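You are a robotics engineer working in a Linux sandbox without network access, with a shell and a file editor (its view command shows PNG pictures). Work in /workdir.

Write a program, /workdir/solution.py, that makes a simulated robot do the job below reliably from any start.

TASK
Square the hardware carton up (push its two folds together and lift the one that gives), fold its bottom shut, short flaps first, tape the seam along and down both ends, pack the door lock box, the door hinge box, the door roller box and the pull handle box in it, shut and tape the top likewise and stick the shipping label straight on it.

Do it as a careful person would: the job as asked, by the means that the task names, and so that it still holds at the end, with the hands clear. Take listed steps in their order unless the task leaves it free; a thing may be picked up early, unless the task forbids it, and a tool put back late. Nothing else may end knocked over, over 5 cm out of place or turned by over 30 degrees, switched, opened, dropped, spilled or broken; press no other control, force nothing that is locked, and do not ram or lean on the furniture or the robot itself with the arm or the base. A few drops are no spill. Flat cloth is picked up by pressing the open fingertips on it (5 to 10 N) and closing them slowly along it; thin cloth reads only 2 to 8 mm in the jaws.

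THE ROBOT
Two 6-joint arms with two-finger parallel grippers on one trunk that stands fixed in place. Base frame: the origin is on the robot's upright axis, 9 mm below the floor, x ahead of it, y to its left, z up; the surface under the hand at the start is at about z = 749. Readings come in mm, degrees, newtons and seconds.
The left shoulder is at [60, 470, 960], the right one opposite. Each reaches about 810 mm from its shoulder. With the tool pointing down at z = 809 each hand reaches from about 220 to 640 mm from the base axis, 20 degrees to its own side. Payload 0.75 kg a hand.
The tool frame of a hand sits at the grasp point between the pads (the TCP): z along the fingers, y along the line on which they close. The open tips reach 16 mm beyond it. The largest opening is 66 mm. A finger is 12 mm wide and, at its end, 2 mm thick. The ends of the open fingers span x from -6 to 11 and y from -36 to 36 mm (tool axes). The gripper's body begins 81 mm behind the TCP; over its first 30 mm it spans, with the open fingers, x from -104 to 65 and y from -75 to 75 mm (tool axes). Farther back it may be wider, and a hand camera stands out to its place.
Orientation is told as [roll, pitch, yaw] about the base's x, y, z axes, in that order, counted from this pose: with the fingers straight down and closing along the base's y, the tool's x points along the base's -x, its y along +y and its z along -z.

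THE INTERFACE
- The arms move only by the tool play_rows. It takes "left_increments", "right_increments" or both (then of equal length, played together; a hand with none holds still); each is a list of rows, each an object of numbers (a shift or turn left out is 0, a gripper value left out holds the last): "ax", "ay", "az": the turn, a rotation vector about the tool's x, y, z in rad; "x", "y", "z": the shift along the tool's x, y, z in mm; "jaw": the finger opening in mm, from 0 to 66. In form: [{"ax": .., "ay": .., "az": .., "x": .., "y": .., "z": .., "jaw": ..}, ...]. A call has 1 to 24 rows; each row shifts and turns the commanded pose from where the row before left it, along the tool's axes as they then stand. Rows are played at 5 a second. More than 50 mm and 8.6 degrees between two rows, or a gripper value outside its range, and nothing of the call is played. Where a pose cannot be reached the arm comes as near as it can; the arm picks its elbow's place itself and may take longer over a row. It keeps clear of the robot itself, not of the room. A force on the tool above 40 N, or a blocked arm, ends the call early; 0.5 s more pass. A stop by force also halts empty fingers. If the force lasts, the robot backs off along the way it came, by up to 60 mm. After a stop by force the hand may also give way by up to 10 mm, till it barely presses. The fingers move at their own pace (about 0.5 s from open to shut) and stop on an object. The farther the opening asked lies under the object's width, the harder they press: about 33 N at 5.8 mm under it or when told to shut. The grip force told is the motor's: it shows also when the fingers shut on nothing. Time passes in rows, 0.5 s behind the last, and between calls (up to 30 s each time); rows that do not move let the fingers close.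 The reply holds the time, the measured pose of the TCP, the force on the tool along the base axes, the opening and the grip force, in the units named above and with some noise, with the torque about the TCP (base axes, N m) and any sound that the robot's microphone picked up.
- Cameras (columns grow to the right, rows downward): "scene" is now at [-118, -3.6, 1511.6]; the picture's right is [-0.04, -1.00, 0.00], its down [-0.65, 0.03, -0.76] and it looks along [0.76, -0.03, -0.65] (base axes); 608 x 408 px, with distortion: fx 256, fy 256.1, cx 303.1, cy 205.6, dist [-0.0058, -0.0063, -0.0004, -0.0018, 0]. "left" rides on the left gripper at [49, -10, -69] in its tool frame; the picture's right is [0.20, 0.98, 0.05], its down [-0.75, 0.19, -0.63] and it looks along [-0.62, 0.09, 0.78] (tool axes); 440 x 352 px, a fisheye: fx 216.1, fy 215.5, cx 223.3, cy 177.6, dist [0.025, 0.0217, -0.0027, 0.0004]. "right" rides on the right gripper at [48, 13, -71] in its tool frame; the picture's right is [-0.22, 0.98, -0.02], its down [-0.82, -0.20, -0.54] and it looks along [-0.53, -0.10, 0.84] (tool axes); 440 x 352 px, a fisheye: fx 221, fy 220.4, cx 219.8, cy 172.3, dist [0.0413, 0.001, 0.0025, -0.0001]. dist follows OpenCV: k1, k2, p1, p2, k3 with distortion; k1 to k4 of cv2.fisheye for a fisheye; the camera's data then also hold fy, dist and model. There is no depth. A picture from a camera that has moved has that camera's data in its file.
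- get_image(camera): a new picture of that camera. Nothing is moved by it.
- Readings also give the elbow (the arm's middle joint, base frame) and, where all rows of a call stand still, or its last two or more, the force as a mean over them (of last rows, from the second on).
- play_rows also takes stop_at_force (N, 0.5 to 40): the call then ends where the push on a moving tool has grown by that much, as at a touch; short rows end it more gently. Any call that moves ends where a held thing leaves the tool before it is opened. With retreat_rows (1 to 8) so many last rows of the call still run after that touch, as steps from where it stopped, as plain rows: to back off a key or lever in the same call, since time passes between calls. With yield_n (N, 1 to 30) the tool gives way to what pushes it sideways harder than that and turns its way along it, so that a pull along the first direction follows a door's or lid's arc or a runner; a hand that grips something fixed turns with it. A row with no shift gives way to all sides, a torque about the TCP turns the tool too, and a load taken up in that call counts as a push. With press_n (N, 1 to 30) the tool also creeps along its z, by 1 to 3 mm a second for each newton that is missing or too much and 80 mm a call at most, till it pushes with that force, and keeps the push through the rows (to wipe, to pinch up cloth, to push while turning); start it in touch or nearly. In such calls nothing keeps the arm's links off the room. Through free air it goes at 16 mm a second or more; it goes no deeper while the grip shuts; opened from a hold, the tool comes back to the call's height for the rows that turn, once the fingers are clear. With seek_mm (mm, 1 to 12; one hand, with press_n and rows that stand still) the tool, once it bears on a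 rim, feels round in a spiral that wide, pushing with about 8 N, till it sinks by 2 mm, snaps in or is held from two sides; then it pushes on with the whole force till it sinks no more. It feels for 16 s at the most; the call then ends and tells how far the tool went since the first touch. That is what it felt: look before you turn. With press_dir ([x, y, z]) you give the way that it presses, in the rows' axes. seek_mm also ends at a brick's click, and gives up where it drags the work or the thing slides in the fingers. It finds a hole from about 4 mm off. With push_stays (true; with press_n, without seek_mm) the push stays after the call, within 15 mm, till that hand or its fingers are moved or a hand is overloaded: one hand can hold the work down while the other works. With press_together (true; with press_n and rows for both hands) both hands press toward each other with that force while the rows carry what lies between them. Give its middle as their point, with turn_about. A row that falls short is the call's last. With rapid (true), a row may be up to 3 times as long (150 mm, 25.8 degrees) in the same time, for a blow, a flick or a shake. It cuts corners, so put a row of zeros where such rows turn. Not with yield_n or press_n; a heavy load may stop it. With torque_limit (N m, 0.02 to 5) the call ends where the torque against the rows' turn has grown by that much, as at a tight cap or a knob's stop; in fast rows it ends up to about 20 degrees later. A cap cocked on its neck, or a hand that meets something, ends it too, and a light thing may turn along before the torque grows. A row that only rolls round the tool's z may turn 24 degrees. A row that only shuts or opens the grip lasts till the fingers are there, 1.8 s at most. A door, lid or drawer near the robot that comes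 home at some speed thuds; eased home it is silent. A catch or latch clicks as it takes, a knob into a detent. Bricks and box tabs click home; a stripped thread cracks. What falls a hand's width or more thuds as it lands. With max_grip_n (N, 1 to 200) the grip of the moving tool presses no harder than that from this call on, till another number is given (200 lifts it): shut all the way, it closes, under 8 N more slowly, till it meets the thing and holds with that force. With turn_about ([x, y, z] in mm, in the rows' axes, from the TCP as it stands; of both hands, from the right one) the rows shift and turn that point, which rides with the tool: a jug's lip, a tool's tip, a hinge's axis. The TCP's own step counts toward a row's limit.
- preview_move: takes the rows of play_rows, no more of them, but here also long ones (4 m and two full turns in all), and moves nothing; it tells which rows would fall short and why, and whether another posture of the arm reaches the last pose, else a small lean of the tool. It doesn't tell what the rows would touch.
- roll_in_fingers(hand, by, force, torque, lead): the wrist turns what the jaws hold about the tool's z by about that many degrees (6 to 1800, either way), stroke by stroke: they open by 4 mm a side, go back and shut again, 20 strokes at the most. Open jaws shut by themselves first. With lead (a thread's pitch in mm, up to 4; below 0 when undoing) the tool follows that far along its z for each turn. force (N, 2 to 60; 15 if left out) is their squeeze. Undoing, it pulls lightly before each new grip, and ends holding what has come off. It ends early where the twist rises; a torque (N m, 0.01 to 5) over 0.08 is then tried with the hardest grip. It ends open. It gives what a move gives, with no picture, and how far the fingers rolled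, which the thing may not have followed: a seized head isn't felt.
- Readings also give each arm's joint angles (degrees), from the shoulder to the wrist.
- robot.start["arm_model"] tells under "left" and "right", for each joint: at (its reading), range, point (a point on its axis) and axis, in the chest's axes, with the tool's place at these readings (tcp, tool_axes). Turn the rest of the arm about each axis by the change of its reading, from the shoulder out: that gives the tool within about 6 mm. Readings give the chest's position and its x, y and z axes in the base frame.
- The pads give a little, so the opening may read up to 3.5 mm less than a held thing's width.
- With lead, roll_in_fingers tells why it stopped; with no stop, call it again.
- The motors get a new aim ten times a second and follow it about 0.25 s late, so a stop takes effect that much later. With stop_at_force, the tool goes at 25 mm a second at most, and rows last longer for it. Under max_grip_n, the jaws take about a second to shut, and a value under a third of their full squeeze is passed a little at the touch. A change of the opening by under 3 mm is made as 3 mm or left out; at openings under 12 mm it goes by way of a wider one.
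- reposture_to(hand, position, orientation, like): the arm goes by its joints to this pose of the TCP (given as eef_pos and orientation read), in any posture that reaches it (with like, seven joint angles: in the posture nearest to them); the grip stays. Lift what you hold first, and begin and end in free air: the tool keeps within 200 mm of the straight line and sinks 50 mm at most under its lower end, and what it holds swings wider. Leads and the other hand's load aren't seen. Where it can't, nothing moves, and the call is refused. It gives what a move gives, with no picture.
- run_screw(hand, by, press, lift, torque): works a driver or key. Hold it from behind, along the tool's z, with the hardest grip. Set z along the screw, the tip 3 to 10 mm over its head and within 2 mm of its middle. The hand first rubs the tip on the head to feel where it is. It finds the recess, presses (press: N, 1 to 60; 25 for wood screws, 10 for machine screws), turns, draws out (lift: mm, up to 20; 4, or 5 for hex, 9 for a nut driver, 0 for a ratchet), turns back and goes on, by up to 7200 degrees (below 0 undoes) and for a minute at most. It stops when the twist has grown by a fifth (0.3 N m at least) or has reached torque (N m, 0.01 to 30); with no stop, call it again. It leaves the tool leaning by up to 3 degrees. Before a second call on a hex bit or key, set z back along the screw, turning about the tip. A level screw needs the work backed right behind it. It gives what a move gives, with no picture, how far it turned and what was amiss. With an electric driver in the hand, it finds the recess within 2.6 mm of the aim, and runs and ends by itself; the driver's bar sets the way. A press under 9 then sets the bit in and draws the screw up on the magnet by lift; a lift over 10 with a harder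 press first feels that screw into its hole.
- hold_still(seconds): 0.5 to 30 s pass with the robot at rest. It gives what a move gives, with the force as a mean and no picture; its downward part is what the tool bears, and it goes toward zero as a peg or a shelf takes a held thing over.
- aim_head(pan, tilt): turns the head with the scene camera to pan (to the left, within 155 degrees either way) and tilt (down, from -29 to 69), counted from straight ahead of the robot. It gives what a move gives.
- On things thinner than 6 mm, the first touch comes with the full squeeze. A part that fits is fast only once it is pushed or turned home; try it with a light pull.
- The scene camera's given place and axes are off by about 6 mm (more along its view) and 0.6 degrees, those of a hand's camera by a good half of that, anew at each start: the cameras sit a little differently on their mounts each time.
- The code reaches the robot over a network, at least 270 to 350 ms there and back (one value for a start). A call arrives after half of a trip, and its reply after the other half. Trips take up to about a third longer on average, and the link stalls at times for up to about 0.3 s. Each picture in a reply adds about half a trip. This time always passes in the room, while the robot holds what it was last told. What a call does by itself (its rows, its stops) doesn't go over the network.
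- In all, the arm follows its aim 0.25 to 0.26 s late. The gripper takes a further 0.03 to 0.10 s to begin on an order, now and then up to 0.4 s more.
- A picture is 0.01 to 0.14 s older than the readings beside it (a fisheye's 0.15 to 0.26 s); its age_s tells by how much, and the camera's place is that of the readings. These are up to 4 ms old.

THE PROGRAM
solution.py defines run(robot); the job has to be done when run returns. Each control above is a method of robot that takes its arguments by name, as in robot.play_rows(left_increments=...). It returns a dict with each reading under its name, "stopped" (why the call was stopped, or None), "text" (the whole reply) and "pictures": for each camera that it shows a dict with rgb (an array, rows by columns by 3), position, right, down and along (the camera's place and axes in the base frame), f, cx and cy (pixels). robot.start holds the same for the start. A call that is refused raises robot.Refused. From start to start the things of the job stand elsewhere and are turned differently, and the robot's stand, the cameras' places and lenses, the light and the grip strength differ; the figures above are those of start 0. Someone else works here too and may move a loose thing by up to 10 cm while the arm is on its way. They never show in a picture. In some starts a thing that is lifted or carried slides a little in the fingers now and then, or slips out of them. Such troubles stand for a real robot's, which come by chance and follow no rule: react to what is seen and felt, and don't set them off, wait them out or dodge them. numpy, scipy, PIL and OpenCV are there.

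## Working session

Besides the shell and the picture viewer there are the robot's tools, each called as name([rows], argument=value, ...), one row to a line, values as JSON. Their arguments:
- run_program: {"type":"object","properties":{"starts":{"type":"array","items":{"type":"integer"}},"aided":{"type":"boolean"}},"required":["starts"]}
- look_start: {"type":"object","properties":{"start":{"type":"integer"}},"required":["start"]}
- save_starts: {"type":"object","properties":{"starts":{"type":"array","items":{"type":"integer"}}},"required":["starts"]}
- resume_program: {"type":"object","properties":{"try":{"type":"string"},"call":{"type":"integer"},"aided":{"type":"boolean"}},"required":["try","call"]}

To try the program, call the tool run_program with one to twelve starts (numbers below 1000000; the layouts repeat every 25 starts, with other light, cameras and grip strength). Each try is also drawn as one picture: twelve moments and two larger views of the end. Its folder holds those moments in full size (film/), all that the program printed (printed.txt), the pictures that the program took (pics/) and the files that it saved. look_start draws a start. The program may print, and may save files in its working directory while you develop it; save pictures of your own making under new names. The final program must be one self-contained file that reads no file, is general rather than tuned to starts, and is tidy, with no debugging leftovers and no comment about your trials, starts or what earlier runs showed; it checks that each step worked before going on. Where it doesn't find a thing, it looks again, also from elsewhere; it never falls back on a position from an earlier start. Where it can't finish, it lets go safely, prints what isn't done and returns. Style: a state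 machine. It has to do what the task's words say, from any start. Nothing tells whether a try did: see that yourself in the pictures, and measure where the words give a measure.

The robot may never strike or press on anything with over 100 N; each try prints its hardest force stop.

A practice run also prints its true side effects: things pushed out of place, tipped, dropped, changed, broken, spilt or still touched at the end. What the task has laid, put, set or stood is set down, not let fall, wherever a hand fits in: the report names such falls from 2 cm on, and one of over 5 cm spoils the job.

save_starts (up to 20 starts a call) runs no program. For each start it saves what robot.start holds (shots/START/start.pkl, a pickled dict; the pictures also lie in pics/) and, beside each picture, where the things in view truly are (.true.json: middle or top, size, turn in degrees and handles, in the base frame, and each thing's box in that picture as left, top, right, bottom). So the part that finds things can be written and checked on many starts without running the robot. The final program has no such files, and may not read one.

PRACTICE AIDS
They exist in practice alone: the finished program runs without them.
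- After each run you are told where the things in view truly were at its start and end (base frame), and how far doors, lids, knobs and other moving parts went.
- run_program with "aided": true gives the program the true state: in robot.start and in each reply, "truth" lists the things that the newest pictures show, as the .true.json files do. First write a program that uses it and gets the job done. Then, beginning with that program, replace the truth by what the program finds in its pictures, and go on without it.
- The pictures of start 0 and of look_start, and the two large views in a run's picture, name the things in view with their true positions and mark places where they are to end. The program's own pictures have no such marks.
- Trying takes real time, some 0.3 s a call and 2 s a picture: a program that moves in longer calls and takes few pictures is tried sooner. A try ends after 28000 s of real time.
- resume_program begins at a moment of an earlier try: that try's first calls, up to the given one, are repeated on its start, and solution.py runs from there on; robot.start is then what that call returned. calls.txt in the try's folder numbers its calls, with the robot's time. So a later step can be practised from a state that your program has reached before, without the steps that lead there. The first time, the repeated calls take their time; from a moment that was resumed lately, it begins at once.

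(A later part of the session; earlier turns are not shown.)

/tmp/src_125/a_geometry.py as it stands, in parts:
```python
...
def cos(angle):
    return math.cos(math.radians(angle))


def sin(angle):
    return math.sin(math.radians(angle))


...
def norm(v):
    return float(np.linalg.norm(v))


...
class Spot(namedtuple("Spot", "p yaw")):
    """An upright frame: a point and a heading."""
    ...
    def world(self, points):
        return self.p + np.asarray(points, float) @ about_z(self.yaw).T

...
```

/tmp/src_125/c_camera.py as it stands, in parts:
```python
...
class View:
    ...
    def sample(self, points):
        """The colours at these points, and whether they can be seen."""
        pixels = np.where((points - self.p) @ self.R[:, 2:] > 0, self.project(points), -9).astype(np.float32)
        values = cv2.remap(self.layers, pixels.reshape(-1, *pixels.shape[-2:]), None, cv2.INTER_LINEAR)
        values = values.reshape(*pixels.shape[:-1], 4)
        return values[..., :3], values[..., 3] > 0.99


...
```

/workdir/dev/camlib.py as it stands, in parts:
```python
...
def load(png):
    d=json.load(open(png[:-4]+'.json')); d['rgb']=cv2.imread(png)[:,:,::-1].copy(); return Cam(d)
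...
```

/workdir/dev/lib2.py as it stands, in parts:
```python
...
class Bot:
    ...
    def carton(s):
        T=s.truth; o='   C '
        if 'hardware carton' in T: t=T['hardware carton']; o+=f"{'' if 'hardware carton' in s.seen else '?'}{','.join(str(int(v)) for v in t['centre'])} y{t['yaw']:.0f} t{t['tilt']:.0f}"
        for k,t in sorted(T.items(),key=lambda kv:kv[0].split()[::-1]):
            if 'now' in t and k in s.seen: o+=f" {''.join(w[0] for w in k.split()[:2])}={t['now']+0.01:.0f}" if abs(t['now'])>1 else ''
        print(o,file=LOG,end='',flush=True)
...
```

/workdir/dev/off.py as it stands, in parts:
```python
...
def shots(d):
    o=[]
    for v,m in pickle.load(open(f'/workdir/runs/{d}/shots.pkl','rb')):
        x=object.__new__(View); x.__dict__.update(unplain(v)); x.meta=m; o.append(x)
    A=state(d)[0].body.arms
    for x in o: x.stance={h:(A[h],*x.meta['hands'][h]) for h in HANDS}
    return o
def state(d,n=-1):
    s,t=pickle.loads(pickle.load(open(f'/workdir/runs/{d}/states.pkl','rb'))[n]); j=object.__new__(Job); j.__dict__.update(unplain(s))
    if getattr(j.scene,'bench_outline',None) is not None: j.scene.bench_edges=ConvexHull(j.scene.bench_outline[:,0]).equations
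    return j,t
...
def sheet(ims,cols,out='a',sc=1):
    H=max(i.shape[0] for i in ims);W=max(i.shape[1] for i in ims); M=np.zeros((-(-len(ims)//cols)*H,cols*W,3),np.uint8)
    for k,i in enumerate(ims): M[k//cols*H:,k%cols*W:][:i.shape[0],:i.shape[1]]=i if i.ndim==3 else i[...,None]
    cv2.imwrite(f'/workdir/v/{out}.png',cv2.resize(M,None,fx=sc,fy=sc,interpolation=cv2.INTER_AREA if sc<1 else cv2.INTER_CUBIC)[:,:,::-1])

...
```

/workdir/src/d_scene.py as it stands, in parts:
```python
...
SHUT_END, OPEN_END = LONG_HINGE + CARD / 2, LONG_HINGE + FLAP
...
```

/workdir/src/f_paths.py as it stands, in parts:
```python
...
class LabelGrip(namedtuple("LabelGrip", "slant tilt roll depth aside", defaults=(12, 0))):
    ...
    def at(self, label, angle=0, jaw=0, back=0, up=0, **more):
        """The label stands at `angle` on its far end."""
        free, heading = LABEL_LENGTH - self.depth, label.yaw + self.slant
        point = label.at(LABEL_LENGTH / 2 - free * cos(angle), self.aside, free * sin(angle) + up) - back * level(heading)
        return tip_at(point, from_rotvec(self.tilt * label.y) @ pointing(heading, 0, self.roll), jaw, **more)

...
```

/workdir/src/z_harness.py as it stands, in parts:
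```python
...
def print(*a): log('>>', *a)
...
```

```bash
cd /workdir && grep -A12 "== smooth_label" runs/131*/log.txt | cut -c1-220; grep -h -A10 "== smooth_label" runs/12[56]*/log.txt | grep " C " | cut -c1-170; python3 - <<'E'
exec(open('/workdir/dev/off.py').read())
V=shots('131_start111'); sheet([V[i].rgb for i in (122,124,125)],3)
E
```

```text
 == smooth_label @404 t=959
 #405 |r 267,42,1199
 #407 |r 314,-105,1013 e4,-2,0
 #408 |l 310,96,1012  (slr120)  {carton 1,0 1° s0 87,96,87,100}  {stuck_label -2,1 0°}
 #412 |l 403,40,899
 #413 |r 390,-46,901
 #414 |l 403,40,849 e0,2,-2 f-8,7,16 |r 319,-20,850 e-8,5,-1
 #415 |l 407,42,849 e4,4,-2 f-5,6,16 |r 323,2,850 e2,-2,-1 f-4,-7,9  C 378,-2,796 y145 w89  [shipping 362,-26,849 y-124 t0]
 #416 |l 403,38,849 f-5,5,15 |r 392,-12,850 e56,-35,-1 f14,-8,2  C 365,-2,796 y139 w89  [shipping 347,-25,849 y-130 t0]
 #417 |l 404,38,910 |r 334,23,909  C 316,30,796 y144 w89  [shipping 300,6,849 y-125 t0]
 #418 |r 310,-104,1013
 #419 |l 312,94,1014  (slr123)  {carton 1,0 0° s0 86,93,90,99}  {stuck_label -1,0 -0°}
 >> The label is 0.2 degrees off the seam's line.
 #466 |l 380,72,855 e6,4,1 f-5,7,22 |r 304,17,855 e6,-3,1 f-3,-7,10  C 357,24,801 y153 w88
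 #495 |l 403,48,851 e9,6,1 f-2,5,18 |r 321,-1,851 e4,-2,1 f-3,-7,9  C 375,5,797 y148 w88  [shipping 362,-22,850 y-121 t0]
 #414 |l 411,89,850 e7,6,0 f-5,6,16 |r 329,35,853 e4,0,2 f-5,-8,10  C 380,43,797 y149 w88  [shipping 364,15,850 y-120 t0]
 #415 |l 413,88,850 e9,6,0 f-2,2,14 |r 355,48,853 e19,-9,2  C 383,42,797 y150 w88  [shipping 369,14,850 y-119 t0]
 #434 |l 422,77,839 e9,3,0 f-3,5,15 |r 333,40,838 f-4,-8,8  C 391,38,784 y143 w88  [shipping 374,14,836 y-125 t0]
 #505 |l 406,82,839 e9,7,-2 f-3,5,15 |r 317,35,842 e4,-1,1  C 373,39,788 y143 w88  [shipping 351,15,840 y-125 t0]
 #457 |l 400,67,843 e7,3,-1 f-5,5,17 |r 316,22,842 e4,-3,-1 f-4,-8,9  C 372,23,790 y148 w89  [shipping 358,-2,842 y-121 t0]
 #492 |l 431,41,836 e10,5,0 f-3,3,14 |r 343,-9,837 e3,-2,0 f-4,-8,9  C 405,-4,784 y150 w88  [shipping 389,-30,836 y-119 t0]
 #465 |l 406,48,849 e7,4,0 f-4,6,18 |r 329,-7,849 e6,-3,1 f-4,-8,10  C 384,1,795 y156 w89  [shipping 374,-27,848 y-115 t0]
 #480 |l 389,55,853 e6,4,1 f-4,5,18 |r 308,4,852 e4,-3,0  C 362,11,798 y147 w88  [shipping 346,-16,852 y-122 t0]
 #426 |l 398,44,853 e7,7,-1 f-4,5,16 |r 313,-3,855 e4,-2,1 f-5,-9,10  C 368,1,800 y145 w88  [shipping 350,-24,852 y-123 t0]
 #432 |l 414,42,857 e3,4,1 f-5,4,16 |r 333,-8,855 e2,-3,-1  C 389,-1,802 y148 w88  [shipping 375,-30,855 y-120 t0]
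 #478 |l 420,72,841 e8,2,0 f-5,3,15 |r 332,33,841 e2,-2,0 f-5,-7,10  C 389,30,787 y146 w88  [shipping 375,5,840 y-123 t0]
 #445 |l 417,28,850 e6,4,1 f-4,4,17 |r 337,-18,847 e3,-3,-2  C 393,-18,797 y150 w88  [shipping 382,-42,850 y-121 t0]
 #473 |l 409,30,842 e7,4,0 f-4,5,17 |r 331,-22,841 e6,-3,0 f-4,-7,10  C 383,-15,788 y153 w89  [shipping 371,-42,840 y-117 t0]
 #473 |l 424,28,849 e6,5,-1 f-5,6,17 |r 341,-19,849 e5,-2,0  C 397,-17,797 y149 w89  [shipping 381,-40,849 y-120 t0]
 #444 |l 402,60,852 e4,5,-2 f-6,5,16 |r 321,21,853 e4,-2,0 f-5,-9,10  C 374,16,800 y145 w88  [shipping 357,-7,852 y-125 t0]
 #454 |l 427,57,841 e9,6,-1 f-4,5,13 |r 339,11,842 e5,-2,0 f-3,-7,10  C 391,14,788 y142 w88  [shipping 371,-10,841 y-126 t0]
```

View /workdir/v/a.png

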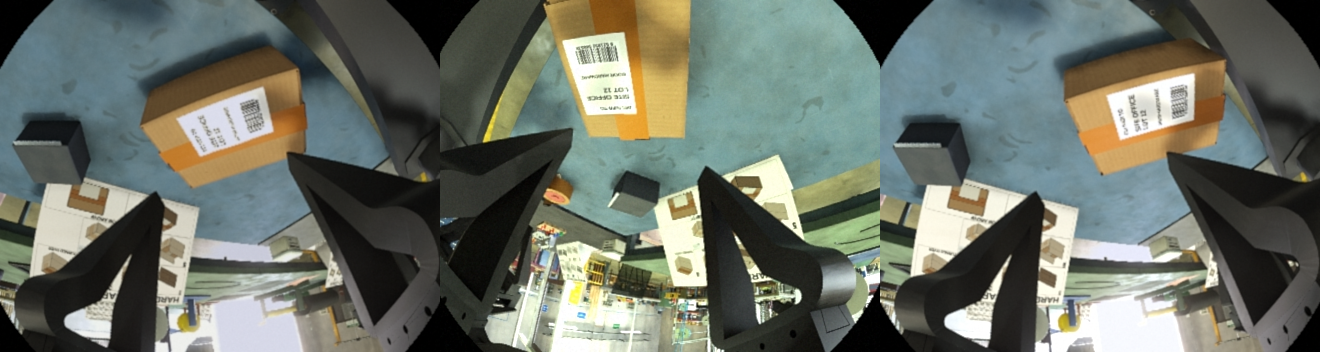

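```bash
cd /workdir && python3 - <<'E'
exec(open('/workdir/dev/off.py').read())
ims=[]
for r in ('126_start122','126_start116'):
    V=shots(r); s=state(r)[0].scene; L=s.leaflet.spot
    X,Z=np.meshgrid(np.arange(-211,211,.65),np.arange(265,0,-.57)); P=L.world(np.stack([X,-90+Z*144/265,Z],-1))
    best=sorted(V,key=lambda v:norm(v.p-L.p)+2000*(1-v.sample(P[::40,::40])[1].mean()))[0]
    ims.append(best.sample(P)[0].astype(np.uint8))
sheet(ims,2)
E
```

```text
(no output)
```

View /workdir/v/a.png

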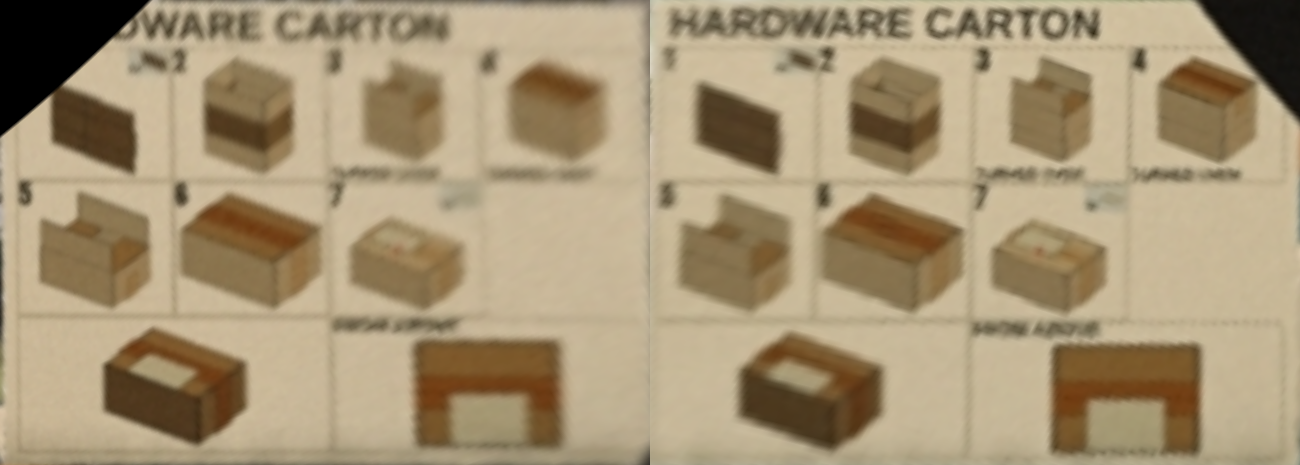

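```bash
cd /workdir && wc -l src/* && grep -n "label_place\|def smoothing" -r src && sed -n '/^def label_place/,/^def /p;/^def smoothing/,/^def /p' src/f_paths.py
```

```text
   170 src/a_geometry.py
   201 src/b_arm.py
   121 src/c_camera.py
   151 src/c_finding.py
   290 src/d_scene.py
   178 src/e_body.py
   399 src/f_paths.py
   709 src/g_job.py
   136 src/z_harness.py
  2355 total
src/g_job.py:650:        place, label = label_place(self.placed_carton()), scene.label
src/g_job.py:671:        place = label_place(scene.find_carton(views))
src/g_job.py:678:        body, grip, place = self.body, self.label_grip, label_place(self.scene.carton)
src/g_job.py:690:            return scene.find_stuck_label(views, label_place(scene.find_carton(views)))
src/f_paths.py:382:def label_place(carton):
src/f_paths.py:392:def smoothing(carton, label):
def label_place(carton):
    return Spot(carton.at(0, -30, SHUT_END + 1), carton.yaw)


def tacking(place):
def smoothing(carton, label):
    """The left hand holds the carton while the right wipes over the whole label, from where it is tacked."""
    def wiping(x, y, force=5, up=0):
        return on_top(carton, RIGHT, *carton.local(label.at(x, y, 0))[:2], force, up)

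    strokes = [wiping(x * (-1) ** i, y) for i, y in enumerate((0, -15, -30, 15, 30)) for x in (50, -50)]
    return {LEFT: [on_top(carton, LEFT, 0, -50, up=50), on_top(carton, LEFT, 0, -50, 10, rows=4)],
            RIGHT: [wiping(35, 0, 0, 50), wiping(35, 0, 0, 10), wiping(35, 0), *strokes]}
```

```bash
cd /workdir && sed -n '/def take_label/,$p' src/g_job.py
```

```text
    def take_label(self):
        body, scene = self.body, self.scene
        place, label = label_place(self.placed_carton()), scene.label
        blocks = [block for block in scene.obstacles("carton", *self.packed) if block.distance(label.p[None]) > 5]
        grips = [LabelGrip(slant, tilt, roll) for tilt in (30, 38, 46, 54) for slant in (35, 20, 50, 5) for roll in (90, -90)]
        grip = self.label_grip = first_good(grips, lambda grip: min(
            self.margin({RIGHT: path}, blocks) for path in (grip.taking(label), grip.laying(place) + grip.leaving(place))), 6)
        self.travel({RIGHT: grip.taking(label)})
        if scene.find_label(body.look(SCENE, RIGHT)).apart(label) > 15:
            return "take_label"
        body.move({RIGHT: grip.taking(label)})
        return "aim_label"

    def aim_label(self):
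        """Sees how the label sits between the fingers, and takes it over its place."""
        body, scene, grip = self.body, self.scene, self.label_grip
        for hand, aims in grip.showing(scene.carton.at(0, 0, SHUT_END + 100)).items():
            self.travel({hand: aims}, carried=grip.outline() if hand == RIGHT else ())
        views, tool = body.look(SCENE, *HANDS), body.pose(RIGHT)
        grip = self.label_grip = scene.find_held_label(views[:2], tool, grip)
        if scene.shows_label(views[:1], scene.label.world(LABEL_SHAPE)) or not scene.shows_label(views[1:2], tool.p + grip.outline() @ tool.R.T):
            print("The label has not come off the feeder.")
            return "take_label"
        place = label_place(scene.find_carton(views))
        self.travel({LEFT: [on_top(scene.carton, LEFT, 0, -90, up=90), *tacking(place)]})
        self.travel({RIGHT: grip.laying(place) + grip.leaving(place)}, carried=grip.outline(12))
        return "lay_label"

    def lay_label(self):
        """The far end goes down first, and the left hand tacks it before the right one lets go."""
        body, grip, place = self.body, self.label_grip, label_place(self.scene.carton)
        body.move({RIGHT: grip.laying(place)}, 30)
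        body.move({LEFT: tacking(place)}, 60)
        for aim in grip.leaving(place):
            body.move({RIGHT: [aim]})
        body.move({LEFT: tacking(place)[1::-1]}, 60)
        return "smooth_label"

    def smooth_label(self):
        body, scene = self.body, self.scene

        def find(views):
            return scene.find_stuck_label(views, label_place(scene.find_carton(views)))

        paths = smoothing(scene.carton, self.locate(find, scene.carton.p, pitch=55))
        self.travel(paths)
        body.move(paths, 50)
        body.move({hand: [*rocking_off(body.aim(hand), 40), body.aim(hand).shifted(60 * UP)] for hand in HANDS}, 60)
        askew = abs(wrap(self.locate(find, scene.carton.p, pitch=55).yaw - scene.carton.yaw, 180))
        print(f"The label is {askew:.1f} degrees off the seam's line.")
        self.steps_done += askew < 6
        return "finish"

    def finish(self):
        if self.box_grip:
            self.park_box()
        self.put_gun_back()
        self.rest(*HANDS)


def run(robot):
    Job(robot).run()
```

```bash
cd /workdir && sed -n '330,400p' src/f_paths.py && grep -n "LABEL" src/*.py | head -20 && sed -n '/def find_stuck_label/,/^    def /p' src/d_scene.py
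```

```text
    return {hand: [step.get(hand) for step in steps] for hand in HANDS if any(hand in step for step in steps)}


def joined(stages):
    """The paths of the first stage's hands through all the stages."""
    return {hand: [aim for stage in stages for aim in stage.get(hand, []) if aim] for hand in stages[0]}


def all_work(place):
    """The paths of the work on the carton where it stands at this place, each with the points that the hand carries."""
    upright, upended, box = place.raised(SHUT_END), place.raised(OPEN_END), Block(place, *BOXES["door lock box"][1])
    work = [truing(upended, 0, upended), joined(turning_over(upended, upright)), joined(spreading(upright)),
            {hand: raising_long_flap(upright, hand) for hand in HANDS},
            *({LEFT: lowering(upright, box, lateral, 0, 0)} for lateral in (-STACK_Y, STACK_Y))]
    for carton in (upright, upended):
        work += [joined(shutting_short_flap(carton, hand)) for hand in HANDS]
        work += [{hand: sum(shutting_long_flap(carton, hand), []) for hand in HANDS}]
    return [*((paths, ()) for paths in work),
            *(({RIGHT: Taping(carton, GUN_HOLD).whole()}, GUN_HOLD.outline()) for carton in (upright, upended))]


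class LabelGrip(namedtuple("LabelGrip", "slant tilt roll depth aside", defaults=(12, 0))):
    """One finger is over the label's near end and one under it. They point `slant` off its length, and `tilt` down."""

    def at(self, label, angle=0, jaw=0, back=0, up=0, **more):
        """The label stands at `angle` on its far end."""
        free, heading = LABEL_LENGTH - self.depth, label.yaw + self.slant
        point = label.at(LABEL_LENGTH / 2 - free * cos(angle), self.aside, free * sin(angle) + up) - back * level(heading)
        return tip_at(point, from_rotvec(self.tilt * label.y) @ pointing(heading, 0, self.roll), jaw, **more)

    def outline(self, droop=0):
        """The label's corners in the tool frame."""
        corners = (LABEL_SHAPE + (LABEL_LENGTH / 2 - self.depth, -self.aside, 0)) @ about_y(droop).T
        return TIP * UP + corners @ pointing(self.slant, 0, self.roll)

    def showing(self, point):
        """The label hangs about a point, with its face toward the left hand's camera."""
        hanging = self._replace(tilt=65).at(Spot(point, 75))
        return {RIGHT: [hanging.but(p=point - hanging.R @ self.outline().mean(0))], LEFT: [watching(point, -85, 230, 35)]}

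    def taking(self, label):
        return [self.at(label, 0, 26, 40, 50), self.at(label, 0, 26, 32), self.at(label, 0, 26, speed=40),
                self.at(label, 0, 26, rows=2), self.at(label, rows=4), self.at(label, 15, speed=40),
                self.at(label, 30, speed=40), self.at(label, 30, up=60)]

    def laying(self, place):
        return [self.at(place, 35, up=50), *(self.at(place, angle, speed=35) for angle in (35, 18, 4))]

    def leaving(self, place):
        return [self.at(place, 4, 12, up=6, rows=4), self.at(place, 4, 12, 32, 6, speed=20), self.at(place, 4, 12, 40, 50)]


def label_place(carton):
    return Spot(carton.at(0, -30, SHUT_END + 1), carton.yaw)


def tacking(place):
    """A fingertip comes down on the label's far end."""
    return [tip_at(place.at(35, 0, up), pointing(place.yaw - 50, 45, -90), 0, -force * UP, rows=rows)
            for up, force, rows in ((40, 0, 1), (10, 0, 1), (0, 6, 4))]


def smoothing(carton, label):
    """The left hand holds the carton while the right wipes over the whole label, from where it is tacked."""
    def wiping(x, y, force=5, up=0):
        return on_top(carton, RIGHT, *carton.local(label.at(x, y, 0))[:2], force, up)

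    strokes = [wiping(x * (-1) ** i, y) for i, y in enumerate((0, -15, -30, 15, 30)) for x in (50, -50)]
    return {LEFT: [on_top(carton, LEFT, 0, -50, up=50), on_top(carton, LEFT, 0, -50, 10, rows=4)],
            RIGHT: [wiping(35, 0, 0, 50), wiping(35, 0, 0, 10), wiping(35, 0), *strokes]}
src/d_scene.py:17:LABEL_LENGTH, LABEL_WIDTH, FEEDER_HEIGHT = 114.0, 76.0, 75.5
src/d_scene.py:18:LABEL_SHAPE = cuboid(LABEL_LENGTH, LABEL_WIDTH, 0, 0)
src/d_scene.py:66:                Block(self.on_bench(self.label), LABEL_LENGTH + 4, LABEL_WIDTH + 4, 77)]
src/d_scene.py:264:        self.label, = self.settle(lambda: [LABEL_SHAPE], [spot.raised(FEEDER_HEIGHT)], views, rise=rise)
src/d_scene.py:283:        label, = self.settle(lambda: [LABEL_SHAPE], [spot.raised(height)], views)
src/d_scene.py:284:        if norm(label.p - near.p) > 45 or not self.shows_label(views, label.world(LABEL_SHAPE)):
src/f_paths.py:356:        free, heading = LABEL_LENGTH - self.depth, label.yaw + self.slant
src/f_paths.py:357:        point = label.at(LABEL_LENGTH / 2 - free * cos(angle), self.aside, free * sin(angle) + up) - back * level(heading)
src/f_paths.py:362:        corners = (LABEL_SHAPE + (LABEL_LENGTH / 2 - self.depth, -self.aside, 0)) @ about_y(droop).T
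src/g_job.py:668:        if scene.shows_label(views[:1], scene.label.world(LABEL_SHAPE)) or not scene.shows_label(views[1:2], tool.p + grip.outline() @ tool.R.T):
    def find_stuck_label(self, views, near):
        height = near.p[2] - self.bench
        marks = [("not card", height, lattice(range(-50, 51, 20), range(-30, 31, 20))), ("card", height, lattice((-70, 70), (-20, 0, 20)))]
        spot, views = self.search("label", [marks], views, near, 45)
        label, = self.settle(lambda: [LABEL_SHAPE], [spot.raised(height)], views)
        if norm(label.p - near.p) > 45 or not self.shows_label(views, label.world(LABEL_SHAPE)):
            raise Setback("the label is not on the carton")
        return label


def flat_block(flat):
    return Block(flat, LENGTH + WIDTH, 2 * OPEN_END, FLAT_HEIGHT)
```

```bash
cd /workdir && sed -n '1,140p' src/g_job.py
```

```text
# --------------------------------------------------------------------------------------------------------- job

CALIBRATION_POSTURES = (
    (0, -30, 120, -16, 60, 29), (-50, -14, 110, 3, 54, 14), (-58, 0, 120, 49, 48, -62), (-39, 19, 89, 2, 67, 71),
    (-25, 17, 85, 2, 58, 154), (-15, 27, 73, 0, 70, 65), (7, 18, 86, -41, 78, 97), (0, 0, 110, -4, 75, 22),
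    (-29, 14, 74, 0, 87, -89), (-32, 4, 112, -20, 32, -118), (-35, 12, 110, -75, -35, -35), (-26, -7, 83, 0, 84, -36),
    (12, -25, 105, 0, 85, 12))
GRIP_DEPTH = 14                             # of the fingertips below the top of a box that is packed
BEST_PLACE = Spot(vec(360, -5, 0), -32)     # where both hands reach all round the carton most easily
BEST_BOX_PLACE = vec(420, 350)              # where the left hand takes a box most easily
FREE_AIR = 1040                             # above everything on the bench
MOST_VISITS, MOST_SETBACKS = 20, 4          # to one state, and in one state
# The state that follows a setback, where it is not the same state again.
AFTER_SETBACK = {"square": "inspect_carton", "stand_up": "inspect_carton", "fold_long_flaps": "fold_short_flaps",
                 "tape": "put_gun_back", "lay_label": "smooth_label"}
STEPS = ("square up the carton", "shut and tape the bottom", "pack the boxes", "shut and tape the top", "stick on the label")

Grip = namedtuple("Grip", "name R depth")


class Job:
    """The state machine. Each state is a method that returns the next one, or raises a Setback."""

    def __init__(self, robot):
        self.body, self.scene = Body(robot), Scene()
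        self.state = "calibrate"
        self.visits, self.setbacks, self.parkings = Counter(), Counter(), Counter()
        self.steps_done, self.packed = 0, []
        self.stacks = {-STACK_Y: 0, STACK_Y: 0}                 # how high the boxes lie on either side of the seam
        self.work_place = self.gun_place = None
        self.flat_way = []                                      # the spots by which the flat carton gets to where it is squared
        self.bad_places = []                                    # where squaring has failed
        self.work_room = None                                   # points that the work on the carton passes through
        self.box_grip = self.hold = self.label_grip = None      # how a box, the tape gun or the label is held
        self.fallen = None                                      # the name of a box that has to be found again
        self.overbend, self.spreadings, self.strip_is_whole = 135, 0, False

    def run(self):
        while self.state:
            self.step()
        print("Not done: " + "; ".join(STEPS[self.steps_done:]) if self.steps_done < len(STEPS) else "The job is done.")

    def step(self):
        state = self.state
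        self.visits[state] += 1
        try:
            self.state = getattr(self, state)()
        except Setback as setback:
            print(f"Setback in {state}: {setback}")
            self.setbacks[state] += 1
            self.withdraw([RIGHT] if state == "take_gun" else HANDS)
            self.state = AFTER_SETBACK.get(state, state)
        if self.visits[state] > MOST_VISITS or self.setbacks[state] > MOST_SETBACKS:
            self.state = None if state == "finish" else "finish"

    # ---- helpers

    def travel(self, *stages, carried=(), skip=()):
        """Takes the hands of the first stage to its beginning, in postures that suit all the stages."""
        self.body.travel(joined(stages), self.scene.obstacles(*skip), carried)

    def rest(self, *hands):
        self.travel({hand: [Aim(vec(340, 440 * SIDES[hand], 1000), TOOL_DOWN)] for hand in hands})

    def withdraw(self, hands):
        """Lets go of the carton and backs away into free air. A box or the gun stays in the hand."""
        body = self.body
        for hand in hands:
            arm, pose = body.arms[hand], body.pose(hand)
            if arm.load or body.gap(hand) < 0.7:
                back = pose.shifted(30 * UP)
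            else:
                pose = pose.but(jaw=min(OPEN, body.gap(hand) + 30))
                back = pose.shifted(-40 * pose.R[:, 2])
            way = [pose.but(rows=3), back, back.shifted(50 * UP - 30 * pose.R[:, 2]), back.shifted(110 * UP + 60 * unit(arm.shoulder - pose.p))]
            for aim in way if arm.load or body.tip(hand)[2] < FREE_AIR else []:
                with contextlib.suppress(Setback):
                    body.move({hand: [aim]}, 80)
            with contextlib.suppress(Setback):
                body.anchor(hand)
            if arm.load and body.gap(hand) < 15:
                self.note_loss(hand, pose.p)

    def note_loss(self, hand, point):
        """What this hand held has slipped out of it at a point."""
        if self.box_grip:
            self.fallen, box = self.box_grip.name, self.scene.boxes[self.box_grip.name]
            self.scene.boxes[self.fallen] = box._replace(spot=self.scene.on_bench(Spot(point, box.spot.yaw)))
        self.body.arms[hand].load = self.box_grip = self.hold = None

    def locate(self, find, point, hands=HANDS, pitch=40):
        """Looks at a point from the head and the given hands, and again from elsewhere, till `find` succeeds."""
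        views = []
        for distance, steeper, aside in ((340, 0, 0), (380, 20, 15), (380, -5, -20)):
            self.travel({hand: [watching(point, heading_of(point - self.body.arms[hand].shoulder) + aside * SIDES[hand],
                                         distance, pitch + steeper)] for hand in hands})
            views += self.body.look(SCENE, *hands)
            with contextlib.suppress(Setback):
                return find(views)
        return find(views)

    def locate_carton(self, hands=HANDS):
        return self.locate(self.scene.find_carton, self.scene.carton.p, hands)

    def placed_carton(self, leeway=30, skew=9):
        """Finds the carton, and brings it to the work place and into square if it is further off than that."""
        scene = self.scene
        for attempt in range(4):
            carton = self.locate_carton()
            goal = self.work_place.raised(carton.p[2] - scene.bench)
            if carton.apart(goal) < leeway + 4 * attempt and abs(scene.skew) < skew + attempt:
                return carton
            if scene.upright or max(scene.flaps[1::2]) > 30:
                paths = shifting(carton, goal, CARTON_WEIGHT + BOX_WEIGHT * len(self.packed))
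            else:
                paths = truing(carton, scene.skew, goal)
            self.travel(paths)
            if not self.has_moved(scene.find_carton, carton):
                self.body.move(paths)
                scene.carton, scene.skew = goal, 0
        raise Setback("the carton does not stay square at its place")

    def has_moved(self, find, spot):
        """A last look before a touch: whether a thing is no longer where the move was planned for."""
        return find(self.body.look(SCENE, *HANDS)).apart(spot) > 25

    def margin(self, paths, blocks, carried=()):
        """How far paths keep from the joints' limits (degrees) and from obstacles (mm), whichever is less."""
        least = math.inf
        for hand, aims in joined([paths]).items():
            least = min(least, clearance(swept(aims, carried), blocks))
            if least > -20:
                least = min(least, self.body.arms[hand].best_ease(aims))
        return least

    def easiest(self, hand, paths):
        return first_good(paths, lambda aims: self.margin({hand: aims}, self.scene.fixtures()), 8)
```

```bash
cd /workdir && ls runs | tail -30 && ls runs/126_start101 && cat runs/126_start101/printed.txt | tail -20 && cat src/z_harness.py | sed -n '1,136p' | cut -c1-200
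```

```text
124_start22
124_start57
124_start59
124_start63
124_start65
125_start75
125_start78
125_start83
125_start85
125_start87
125_start92
125_start93
125_start95
126_start101
126_start102
126_start104
126_start105
126_start106
126_start111
126_start116
126_start119
126_start121
126_start122
126_start123
126_start124
127_start104
128_start104
129_start104
130_start104
131_start111
calls.txt
film
film.png
log.txt
pics
printed.txt
shots.pkl
solution.py
states.pkl


# ===================================================================== practice harness (not in the final program)
import pickle, time, traceback, builtins
np.set_printoptions(precision=1, suppress=True, linewidth=200)
LOG = open('log.txt', 'w'); DEV = dict(n=0, truth={}, seen=[], shots=[], states={})
def log(*a): builtins.print('\n', *a, file=LOG, flush=True, end='')
def add(*a): builtins.print(' ', *a, file=LOG, flush=True, end='')
def print(*a): log('>>', *a)
def I(v): return ','.join(str(int(round(x))) for x in np.ravel(v))
def note(reply):
    if 'truth' in reply:
        DEV['seen'] = []
        for t in reply['truth']:
            k = t['name'].replace('hardware carton ', ''); DEV['truth'][k] = t; DEV['seen'].append(k)
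def true_carton():
    T = {k: DEV['truth'][k] for k in DEV['seen']}; a = DEV.get('wall', 90)
    for k in ('left wall', 'right wall'): a = T[k]['now'] if k in T else a
    if 'back wall' in T: a = 180 - T['back wall']['now']
    DEV['wall'] = a; s = vec(cos(a), 0, sin(a)) * 76.8; o = -s; A = []; B = []
    mid = {'front': o, 'back': s, 'left': vec(-106.8, 0, 0), 'right': vec(106.8, 0, 0)}
    for k, t in T.items():
        w = k.split()
        if k == 'hardware carton': A += [o]; B += [t['centre']]
        elif w[-1] == 'wall': A += [mid[w[0]]]; B += [t['centre']]
        elif w[-1] == 'flap': A += [mid[w[0]] + vec(0, (1 if w[1] == 'top' else -1) * (47 if w[0] in ('left', 'right') else 50.5), 0)]; B += [t['pivot']]
    A = np.array(A); B = np.array(B, float)
    if len(A) < 3 or np.linalg.svd(A - A.mean(0))[1][1] < 40:
        t = T.get('hardware carton')
        if not t or 'inside' not in T: return None
        X = level(t['yaw']); N = level(t['yaw'] + 90); N = N * np.sign(N @ (vec(*T['inside']['top']) - t['centre'])) * sin(t['tilt']) + UP * cos(t['tilt'])
        R = np.c_[X, np.cross(N, X), N]
        return vec(*t['centre']) - R @ o, R, a
    R = Rotation.align_vectors(B - B.mean(0), A - A.mean(0))[0].as_matrix()
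    return B.mean(0) - R @ A.mean(0), R, a
def clog():
    t = true_carton()
    if t is None: return
    DEV['carton'] = t; fl = ''
    c, R, a = t; o = f"C {I(c)} y{atan2(R[1, 0], R[0, 0]):.0f} w{a:.0f}" + ("" if abs(R[2]).max() > .9995 else f" up{I(R[2] * 57)}")
    for k, t in sorted(DEV['truth'].items(), key=lambda kv: kv[0].split()[::-1]):
        if k.endswith('flap') and k in DEV['seen'] and abs(t['now'] - DEV.get(k, 0)) > 2.5: DEV[k] = t['now']; fl += f" {''.join(w[0] for w in k.split()[:2])}={t['now'] + .01:.0f}"
    now = np.r_[c, 100 * R.ravel(), 1.5 * a]
    if abs(now - DEV.get('last', 0)).max() > 3: add(o); DEV['last'] = now
    if fl: add(fl)
def true_gun(body):
    t = DEV['truth']['red tape gun']; c = vec(*t['centre']); v = vec(*t['handles'][0]) - c
    R = Rotation.align_vectors([v, -body.pose(RIGHT).R[:, 1]], [vec(-93.3, -17.3, 0), vec(0, 1, 0)], weights=[np.inf, 1])[0].as_matrix()
    return c - R @ GUN_MIDDLE, R
def glog(body):
    r, G = true_gun(body); t = body.pose(RIGHT); H = t.R.T @ G; c = DEV['job'].scene.carton
    add(f"G{I(t.R.T @ (r - t.p))} a{atan2(H[0, 0], H[2, 0]):.0f}" + (f" R{I(Spot(DEV['carton'][0], c.yaw).local(r))}" if c and norm(r - c.p) < 300 else f" z{r[2]:.0f}"))
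_call, _look, _step = Body.call, Body.look, Job.step
def call(self, control, **kw):
    DEV['n'] += 1; old = dict(DEV['truth']); reply = _call(self, control, **kw); note(reply)
    if control == 'play_rows':
        o = f"#{DEV['n']}"
        for h in HANDS:
            if h + '_increments' in kw:
                e = self.pose(h).p - self.aim(h).p; dq = abs(self.joints(h) - self.arms[h].q).max(); f = vec(*reply[h + '_ft_force'])
                o += f" |{h[0]} {I(self.tip(h))}" + (f" e{I(e)}" if norm(e) > 3 else '') + (f" dq{dq:.0f}" if dq > 8 else '') + (f" f{I(f)}" if norm(f) > 12 else '') + (f" g{self.gap(h):.1f}" if abs(s
        log(o)
    if reply.get('stopped'): add('STOP', reply['stopped'][:110])
    for l in reply['text'].split('\n'):
        if l and control != 'get_image' and not any(k in l[:25] for k in ('eef_pos', 'orientation', 'ft_', 'mean force', 'finger_gap', 'grip_force', 'joint angles', 'elbow', 'joints allow', 'chest ', 
    if control != 'get_image' or kw['camera'] == SCENE: clog()
    for k in DEV['seen']:
        t = DEV['truth'][k]
        if k == 'red tape gun' and 15 < self.gap(RIGHT) < 32 and self.arms[RIGHT].load and control == 'play_rows': glog(self)
        elif (k.endswith('box') or k in ('label feeder', 'red tape gun', 'shipping label')) and k in old and norm(vec(*t['centre']) - old[k]['centre']) > 3: add(f"[{k.split()[-2]} {I(t['centre'])} y{t
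    return reply
def look(self, *cams):
    views = _look(self, *cams); add('(' + ''.join(c[0] for c in cams) + f"{len(DEV['shots'])})")
    for v in views: DEV['shots'].append((copy.copy(v), dict(n=DEV['n'], state=DEV.get('state'), truth=dict(DEV['truth']), seen=list(DEV['seen']), carton=true_carton(), hands={h: (self.joints(h), self.
    return views
def plain(o):
    if isinstance(o, tuple) and hasattr(o, '_fields'): return ('@nt', type(o).__name__, [plain(v) for v in o])
    if isinstance(o, (list, tuple, set)): return type(o)(plain(v) for v in o)
    if isinstance(o, dict): return {k: plain(v) for k, v in o.items() if k not in ('robot', 'readings')}
    if type(o).__name__ in globals() and hasattr(o, '__dict__') and not isinstance(o, Rotation): return ('@ob', type(o).__name__, plain(o.__dict__))
    return o
def unplain(o):
    if isinstance(o, tuple) and o and isinstance(o[0], str) and o[0] == '@nt': return globals()[o[1]](*unplain(o[2]))
    if isinstance(o, tuple) and o and isinstance(o[0], str) and o[0] == '@ob': x = object.__new__(globals()[o[1]]); x.__dict__.update(unplain(o[2])); return modern(x)
    if isinstance(o, (list, tuple, set)): return type(o)(unplain(v) for v in o)
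    if isinstance(o, dict): return {k: Counter(v) if k in ('visits', 'setbacks', 'sounds', 'parkings') else unplain(v) for k, v in o.items()}
    return o
def modern(x):
    if 'bench_colours' in x.__dict__:
        x.palettes = {c: object.__new__(Palette) for c in x.bench_colours}
        for c, b in x.__dict__.pop('bench_colours').items(): x.palettes[c].bench, x.palettes[c].hues = b, {**HUES, 'card': (-53, .25, .42)}
    return x
class Enough(BaseException): pass
def step(self):
    DEV['state'] = self.state; DEV['states'][DEV['n']] = pickle.dumps((plain(self.__dict__), DEV['truth']))
    log(f"== {self.state} @{DEV['n']} t={self.body.readings['time_s']:.0f}")
    DEV['count'] = DEV.get('count', 0) + 1
    if self.state in UNTIL and DEV['count'] > 1: raise Enough
    _step(self)
Body.call, Body.look, Job.step = call, look, step
def watch_find(kind):
    f = getattr(Scene, 'find_' + kind)
    def g(self, *a, **k):
        r = f(self, *a, **k); T = DEV['truth']; t = None; more = ''
            s = r.spot if kind == 'box' else r
            if kind in ('carton', 'flat', 'tube'):
                c, R, w = DEV['carton']; t = Spot(c, heading_of(R[:, 0])); more = '' if kind == 'flat' else f" s{self.skew:.0f}" + (f" {I(self.flaps)}" if kind == 'carton' else '')
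            elif kind == 'gun': t = Spot(Spot(vec(*T['red tape gun']['centre']), T['red tape gun']['yaw']).world(-GUN_MIDDLE), T['red tape gun']['yaw'])
            elif kind == 'held_label': add(f"{{held {I(r)} agr{self.agreement:.2f}}}")
            elif kind == 'hold': add(f"{{hold {I(r.p)} a{atan2(r.R[0, 0], r.R[2, 0]):.0f}}}")
            else:
                x = T[a[0] if kind == 'box' else 'shipping label']; t = Spot(vec(*x['centre']), x['yaw'] + 90 * (kind != 'box'))

            if t: add(f"{{{kind} {I((s.p - t.p)[:2])} {wrap(s.yaw - t.yaw, 180):.0f}°{more}}}")
        return r
    setattr(Scene, 'find_' + kind, g)
for _k in ('carton', 'flat', 'tube', 'gun', 'hold', 'box', 'label', 'held_label', 'stuck_label'): watch_find(_k)
_cover = Scene.tape_cover
def cover(self, v): r = _cover(self, v); add(f"{{tape {I(100 * np.array(r))}}}"); return r
Scene.tape_cover = cover
def run(robot):
    note(robot.start); job = DEV['job'] = Job(robot)
    if RESUME:
        DEV['n'] = RESUME[0]; d, tr = pickle.loads(RESUME[1]); job.__dict__.update(unplain(d)); DEV['truth'] = {**tr, **DEV['truth']}
        job.body.robot, job.body.readings = robot, dict(robot.start); job.body.__dict__.setdefault('sounds', Counter()); job.state = STATE or job.state; job.scene.__dict__ = {**Scene().__dict__, **job
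        if getattr(job.scene, 'bench_outline', None) is not None: job.scene.bench_edges = ConvexHull(job.scene.bench_outline[:, 0]).equations
    try: (extra if 'extra' in globals() else Job.run)(job)
    except Enough: pass
    except Exception: log(' / '.join(l.strip()[-110:] for l in traceback.format_exc().split('\n') if 'File' in l or l[:1].strip())[-200:][::1].replace('File "solution.py", line ', ''))
    finally:
        log(f"== end t={job.body.readings['time_s']:.0f} cpu={time.process_time():.0f} mb={__import__('resource').getrusage(0).ru_maxrss // 1000}")
        for v, d in DEV['shots']: v.place(job.body.mounts[v.camera])
        pickle.dump([({k: plain(x) for k, x in v.__dict__.items() if k in ('camera', 'stance', 'arm', 'q', 'rgb', 'focal', 'centre', 'lens', 'fisheye', 'p', 'R', 'mount')}, d) for v, d in DEV['shots']
        DEV['states'][-1] = pickle.dumps((plain(job.__dict__), DEV['truth'])); pickle.dump(DEV['states'], open('states.pkl', 'wb'))
        if AWAY: robot.aim_head(pan=150, tilt=-20)
```

```bash
cd /workdir && cat > /tmp/lab.py <<'E'
import pickle,glob,numpy as np,sys
for d in sorted(glob.glob('runs/12[3-6]_*'))+glob.glob('runs/131*'):
    try:
        S=pickle.load(open(d+'/states.pkl','rb')); j,T=pickle.loads(S[-1])
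    except Exception as e: print(d,e); continue
    if j['steps_done']<5: continue
    l=T['shipping label']
    P=[np.array(t['pivot']) for k,t in T.items() if k.endswith('flap')]
    c=j['scene'][2]['carton'][2]
    p,yaw=c
    y=np.array([-np.sin(np.radians(yaw)),np.cos(np.radians(yaw)),0]); x=np.array([y[1],-y[0],0])
    e=np.array(l['centre'])-p
    print(d, round(e@x), round(e@y), round((l['yaw']+90-yaw+90)%180-90,1), l['size'])
E
python3 /tmp/lab.py
```

```text
runs/124_start21 2 -28 0.5 [76.0, 114.0, 0.0]
runs/124_start22 -1 -32 1.0 [76.0, 114.0, 0.0]
runs/124_start57 -3 -34 0.1 [76.0, 114.0, 0.0]
runs/124_start59 -6 -27 -0.2 [76.0, 114.0, 0.0]
runs/124_start63 -2 -32 0.1 [76.0, 114.0, 0.0]
runs/125_start75 1 -32 -0.6 [76.0, 114.0, 0.0]
runs/125_start78 4 -29 0.7 [76.0, 114.0, 0.0]
runs/125_start83 -1 -33 -0.2 [76.0, 114.0, 0.0]
runs/125_start85 -1 -31 1.2 [76.0, 114.0, 0.0]
runs/125_start87 -6 -33 1.2 [76.0, 114.0, 0.0]
runs/125_start92 0 -29 -0.2 [76.0, 114.0, 0.0]
runs/125_start93 -3 -30 -0.1 [76.0, 114.0, 0.0]
runs/125_start95 2 -29 0.3 [76.0, 114.0, 0.0]
runs/126_start101 2 -30 0.2 [76.0, 114.0, 0.0]
runs/126_start104 -2 -31 1.0 [76.0, 114.0, 0.0]
runs/126_start105 1 -30 0.6 [76.0, 114.0, 0.0]
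runs/126_start116 0 -28 -0.5 [76.0, 114.0, 0.0]
runs/126_start119 2 -26 -0.8 [76.0, 114.0, 0.0]
runs/126_start121 1 -29 -0.3 [76.0, 114.0, 0.0]
runs/126_start122 -3 -29 0.7 [76.0, 114.0, 0.0]
runs/126_start123 -1 -29 -0.7 [76.0, 114.0, 0.0]
runs/126_start124 -2 -31 1.0 [76.0, 114.0, 0.0]
runs/131_start111 0 -29 0.3 [76.0, 114.0, 0.0]
```

```bash
cd /workdir && ./ed f <<'E'
    return Spot(carton.at(0, -30, SHUT_END + 1), carton.yaw)
=>
    """Lengthwise on one long flap, as the leaflet shows it."""
    return Spot(carton.at(0, -33, SHUT_END + 1), carton.yaw)
====
enumerate((0, -15, -30, 15, 30))
=>
enumerate((0, -15, -29, 13, 25))
E
grep -n "class Setback" -A3 src/*.py; grep -n "Refused" src/*.py; awk 'length>130 {print FILENAME": "FNR": "length}' src/[a-g]*.py; for f in src/[a-g]*.py; do echo $f; head -4 $f | cut -c1-60; tail -2 $f | cut -c1-60; done; cat mk
```

```text
src/b_arm.py:19:class Setback(Exception):
src/b_arm.py-20-    """A step did not go as planned."""
src/b_arm.py-21-
src/b_arm.py-22-
src/e_body.py:19:        except self.robot.Refused as refusal:
src/d_scene.py: 34: 136
src/d_scene.py: 78: 139
src/d_scene.py: 140: 133
src/d_scene.py: 185: 135
src/d_scene.py: 189: 137
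src/d_scene.py: 204: 138
src/d_scene.py: 247: 140
src/d_scene.py: 281: 139
src/e_body.py: 22: 136
src/e_body.py: 68: 132
src/e_body.py: 102: 136
src/e_body.py: 146: 141
src/e_body.py: 173: 131
src/f_paths.py: 82: 131
src/f_paths.py: 92: 131
src/f_paths.py: 236: 133
src/f_paths.py: 317: 132
src/g_job.py: 77: 144
src/g_job.py: 175: 135
src/g_job.py: 192: 135
src/g_job.py: 202: 132
src/g_job.py: 270: 135
src/g_job.py: 389: 137
src/g_job.py: 467: 132
src/g_job.py: 535: 138
src/g_job.py: 668: 145
src/a_geometry.py
"""Squares up a carton, tapes its bottom, packs four boxes, 

The robot first calibrates its joints and cameras from its o
outlines to the pictures, and a state machine (class Job) do
            best, best_merit = choice, value
    return best
src/b_arm.py

# ----------------------------------------------------------

ELBOW = vec(59.55, 0, 300)
        return row

src/c_camera.py

# ----------------------------------------------------------

BALL = np.array([unit(v) for v in itertools.product((-1, 0, 
    return int((abs(misses(errors)) < 0.7).sum())

src/c_finding.py


# ----------------------------------------------------------

                break
    return start + change * spread, best
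src/d_scene.py


# ----------------------------------------------------------

def flat_block(flat):
    return Block(flat, LENGTH + WIDTH, 2 * OPEN_END, FLAT_HE
src/e_body.py

# ----------------------------------------------------------

class Body:
            self.swing({hand: self.route(hand, goals[hand], 

src/f_paths.py


# ----------------------------------------------------------

    return {LEFT: [on_top(carton, LEFT, 0, -50, up=50), on_t
            RIGHT: [wiping(35, 0, 0, 50), wiping(35, 0, 0, 1
src/g_job.py


# ----------------------------------------------------------

def run(robot):
    Job(robot).run()
#!/usr/bin/env python3
"""mk [final] [until=a,b] [resume=RUN_startN:call] [extra=file] [away]"""
import sys,glob,pickle,py_compile
o=dict((a.split('=')+[1])[:2] for a in sys.argv[1:])
s=''.join(open(f).read() for f in sorted(glob.glob('/workdir/src/[a-y]_*.py')))
if 'final' not in o:
    r=None
    if 'resume' in o:
        d,n=o['resume'].split(':'); r=(int(n),pickle.load(open(f'/workdir/runs/{d}/states.pkl','rb'))[int(n)])
    s+=open('/workdir/src/z_harness.py').read()+f"UNTIL={o.get('until','').split(',')!r}\nAWAY={'away' in o}\nSTATE={o.get('state')!r}\nRESUME={r!r}\n"
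    for f in o.get('extra','').split(','):
        if f: s+=open(f'/workdir/dev/{f}.py').read()
open('/workdir/solution.py','w').write(s); py_compile.compile('/workdir/solution.py',doraise=True)
```

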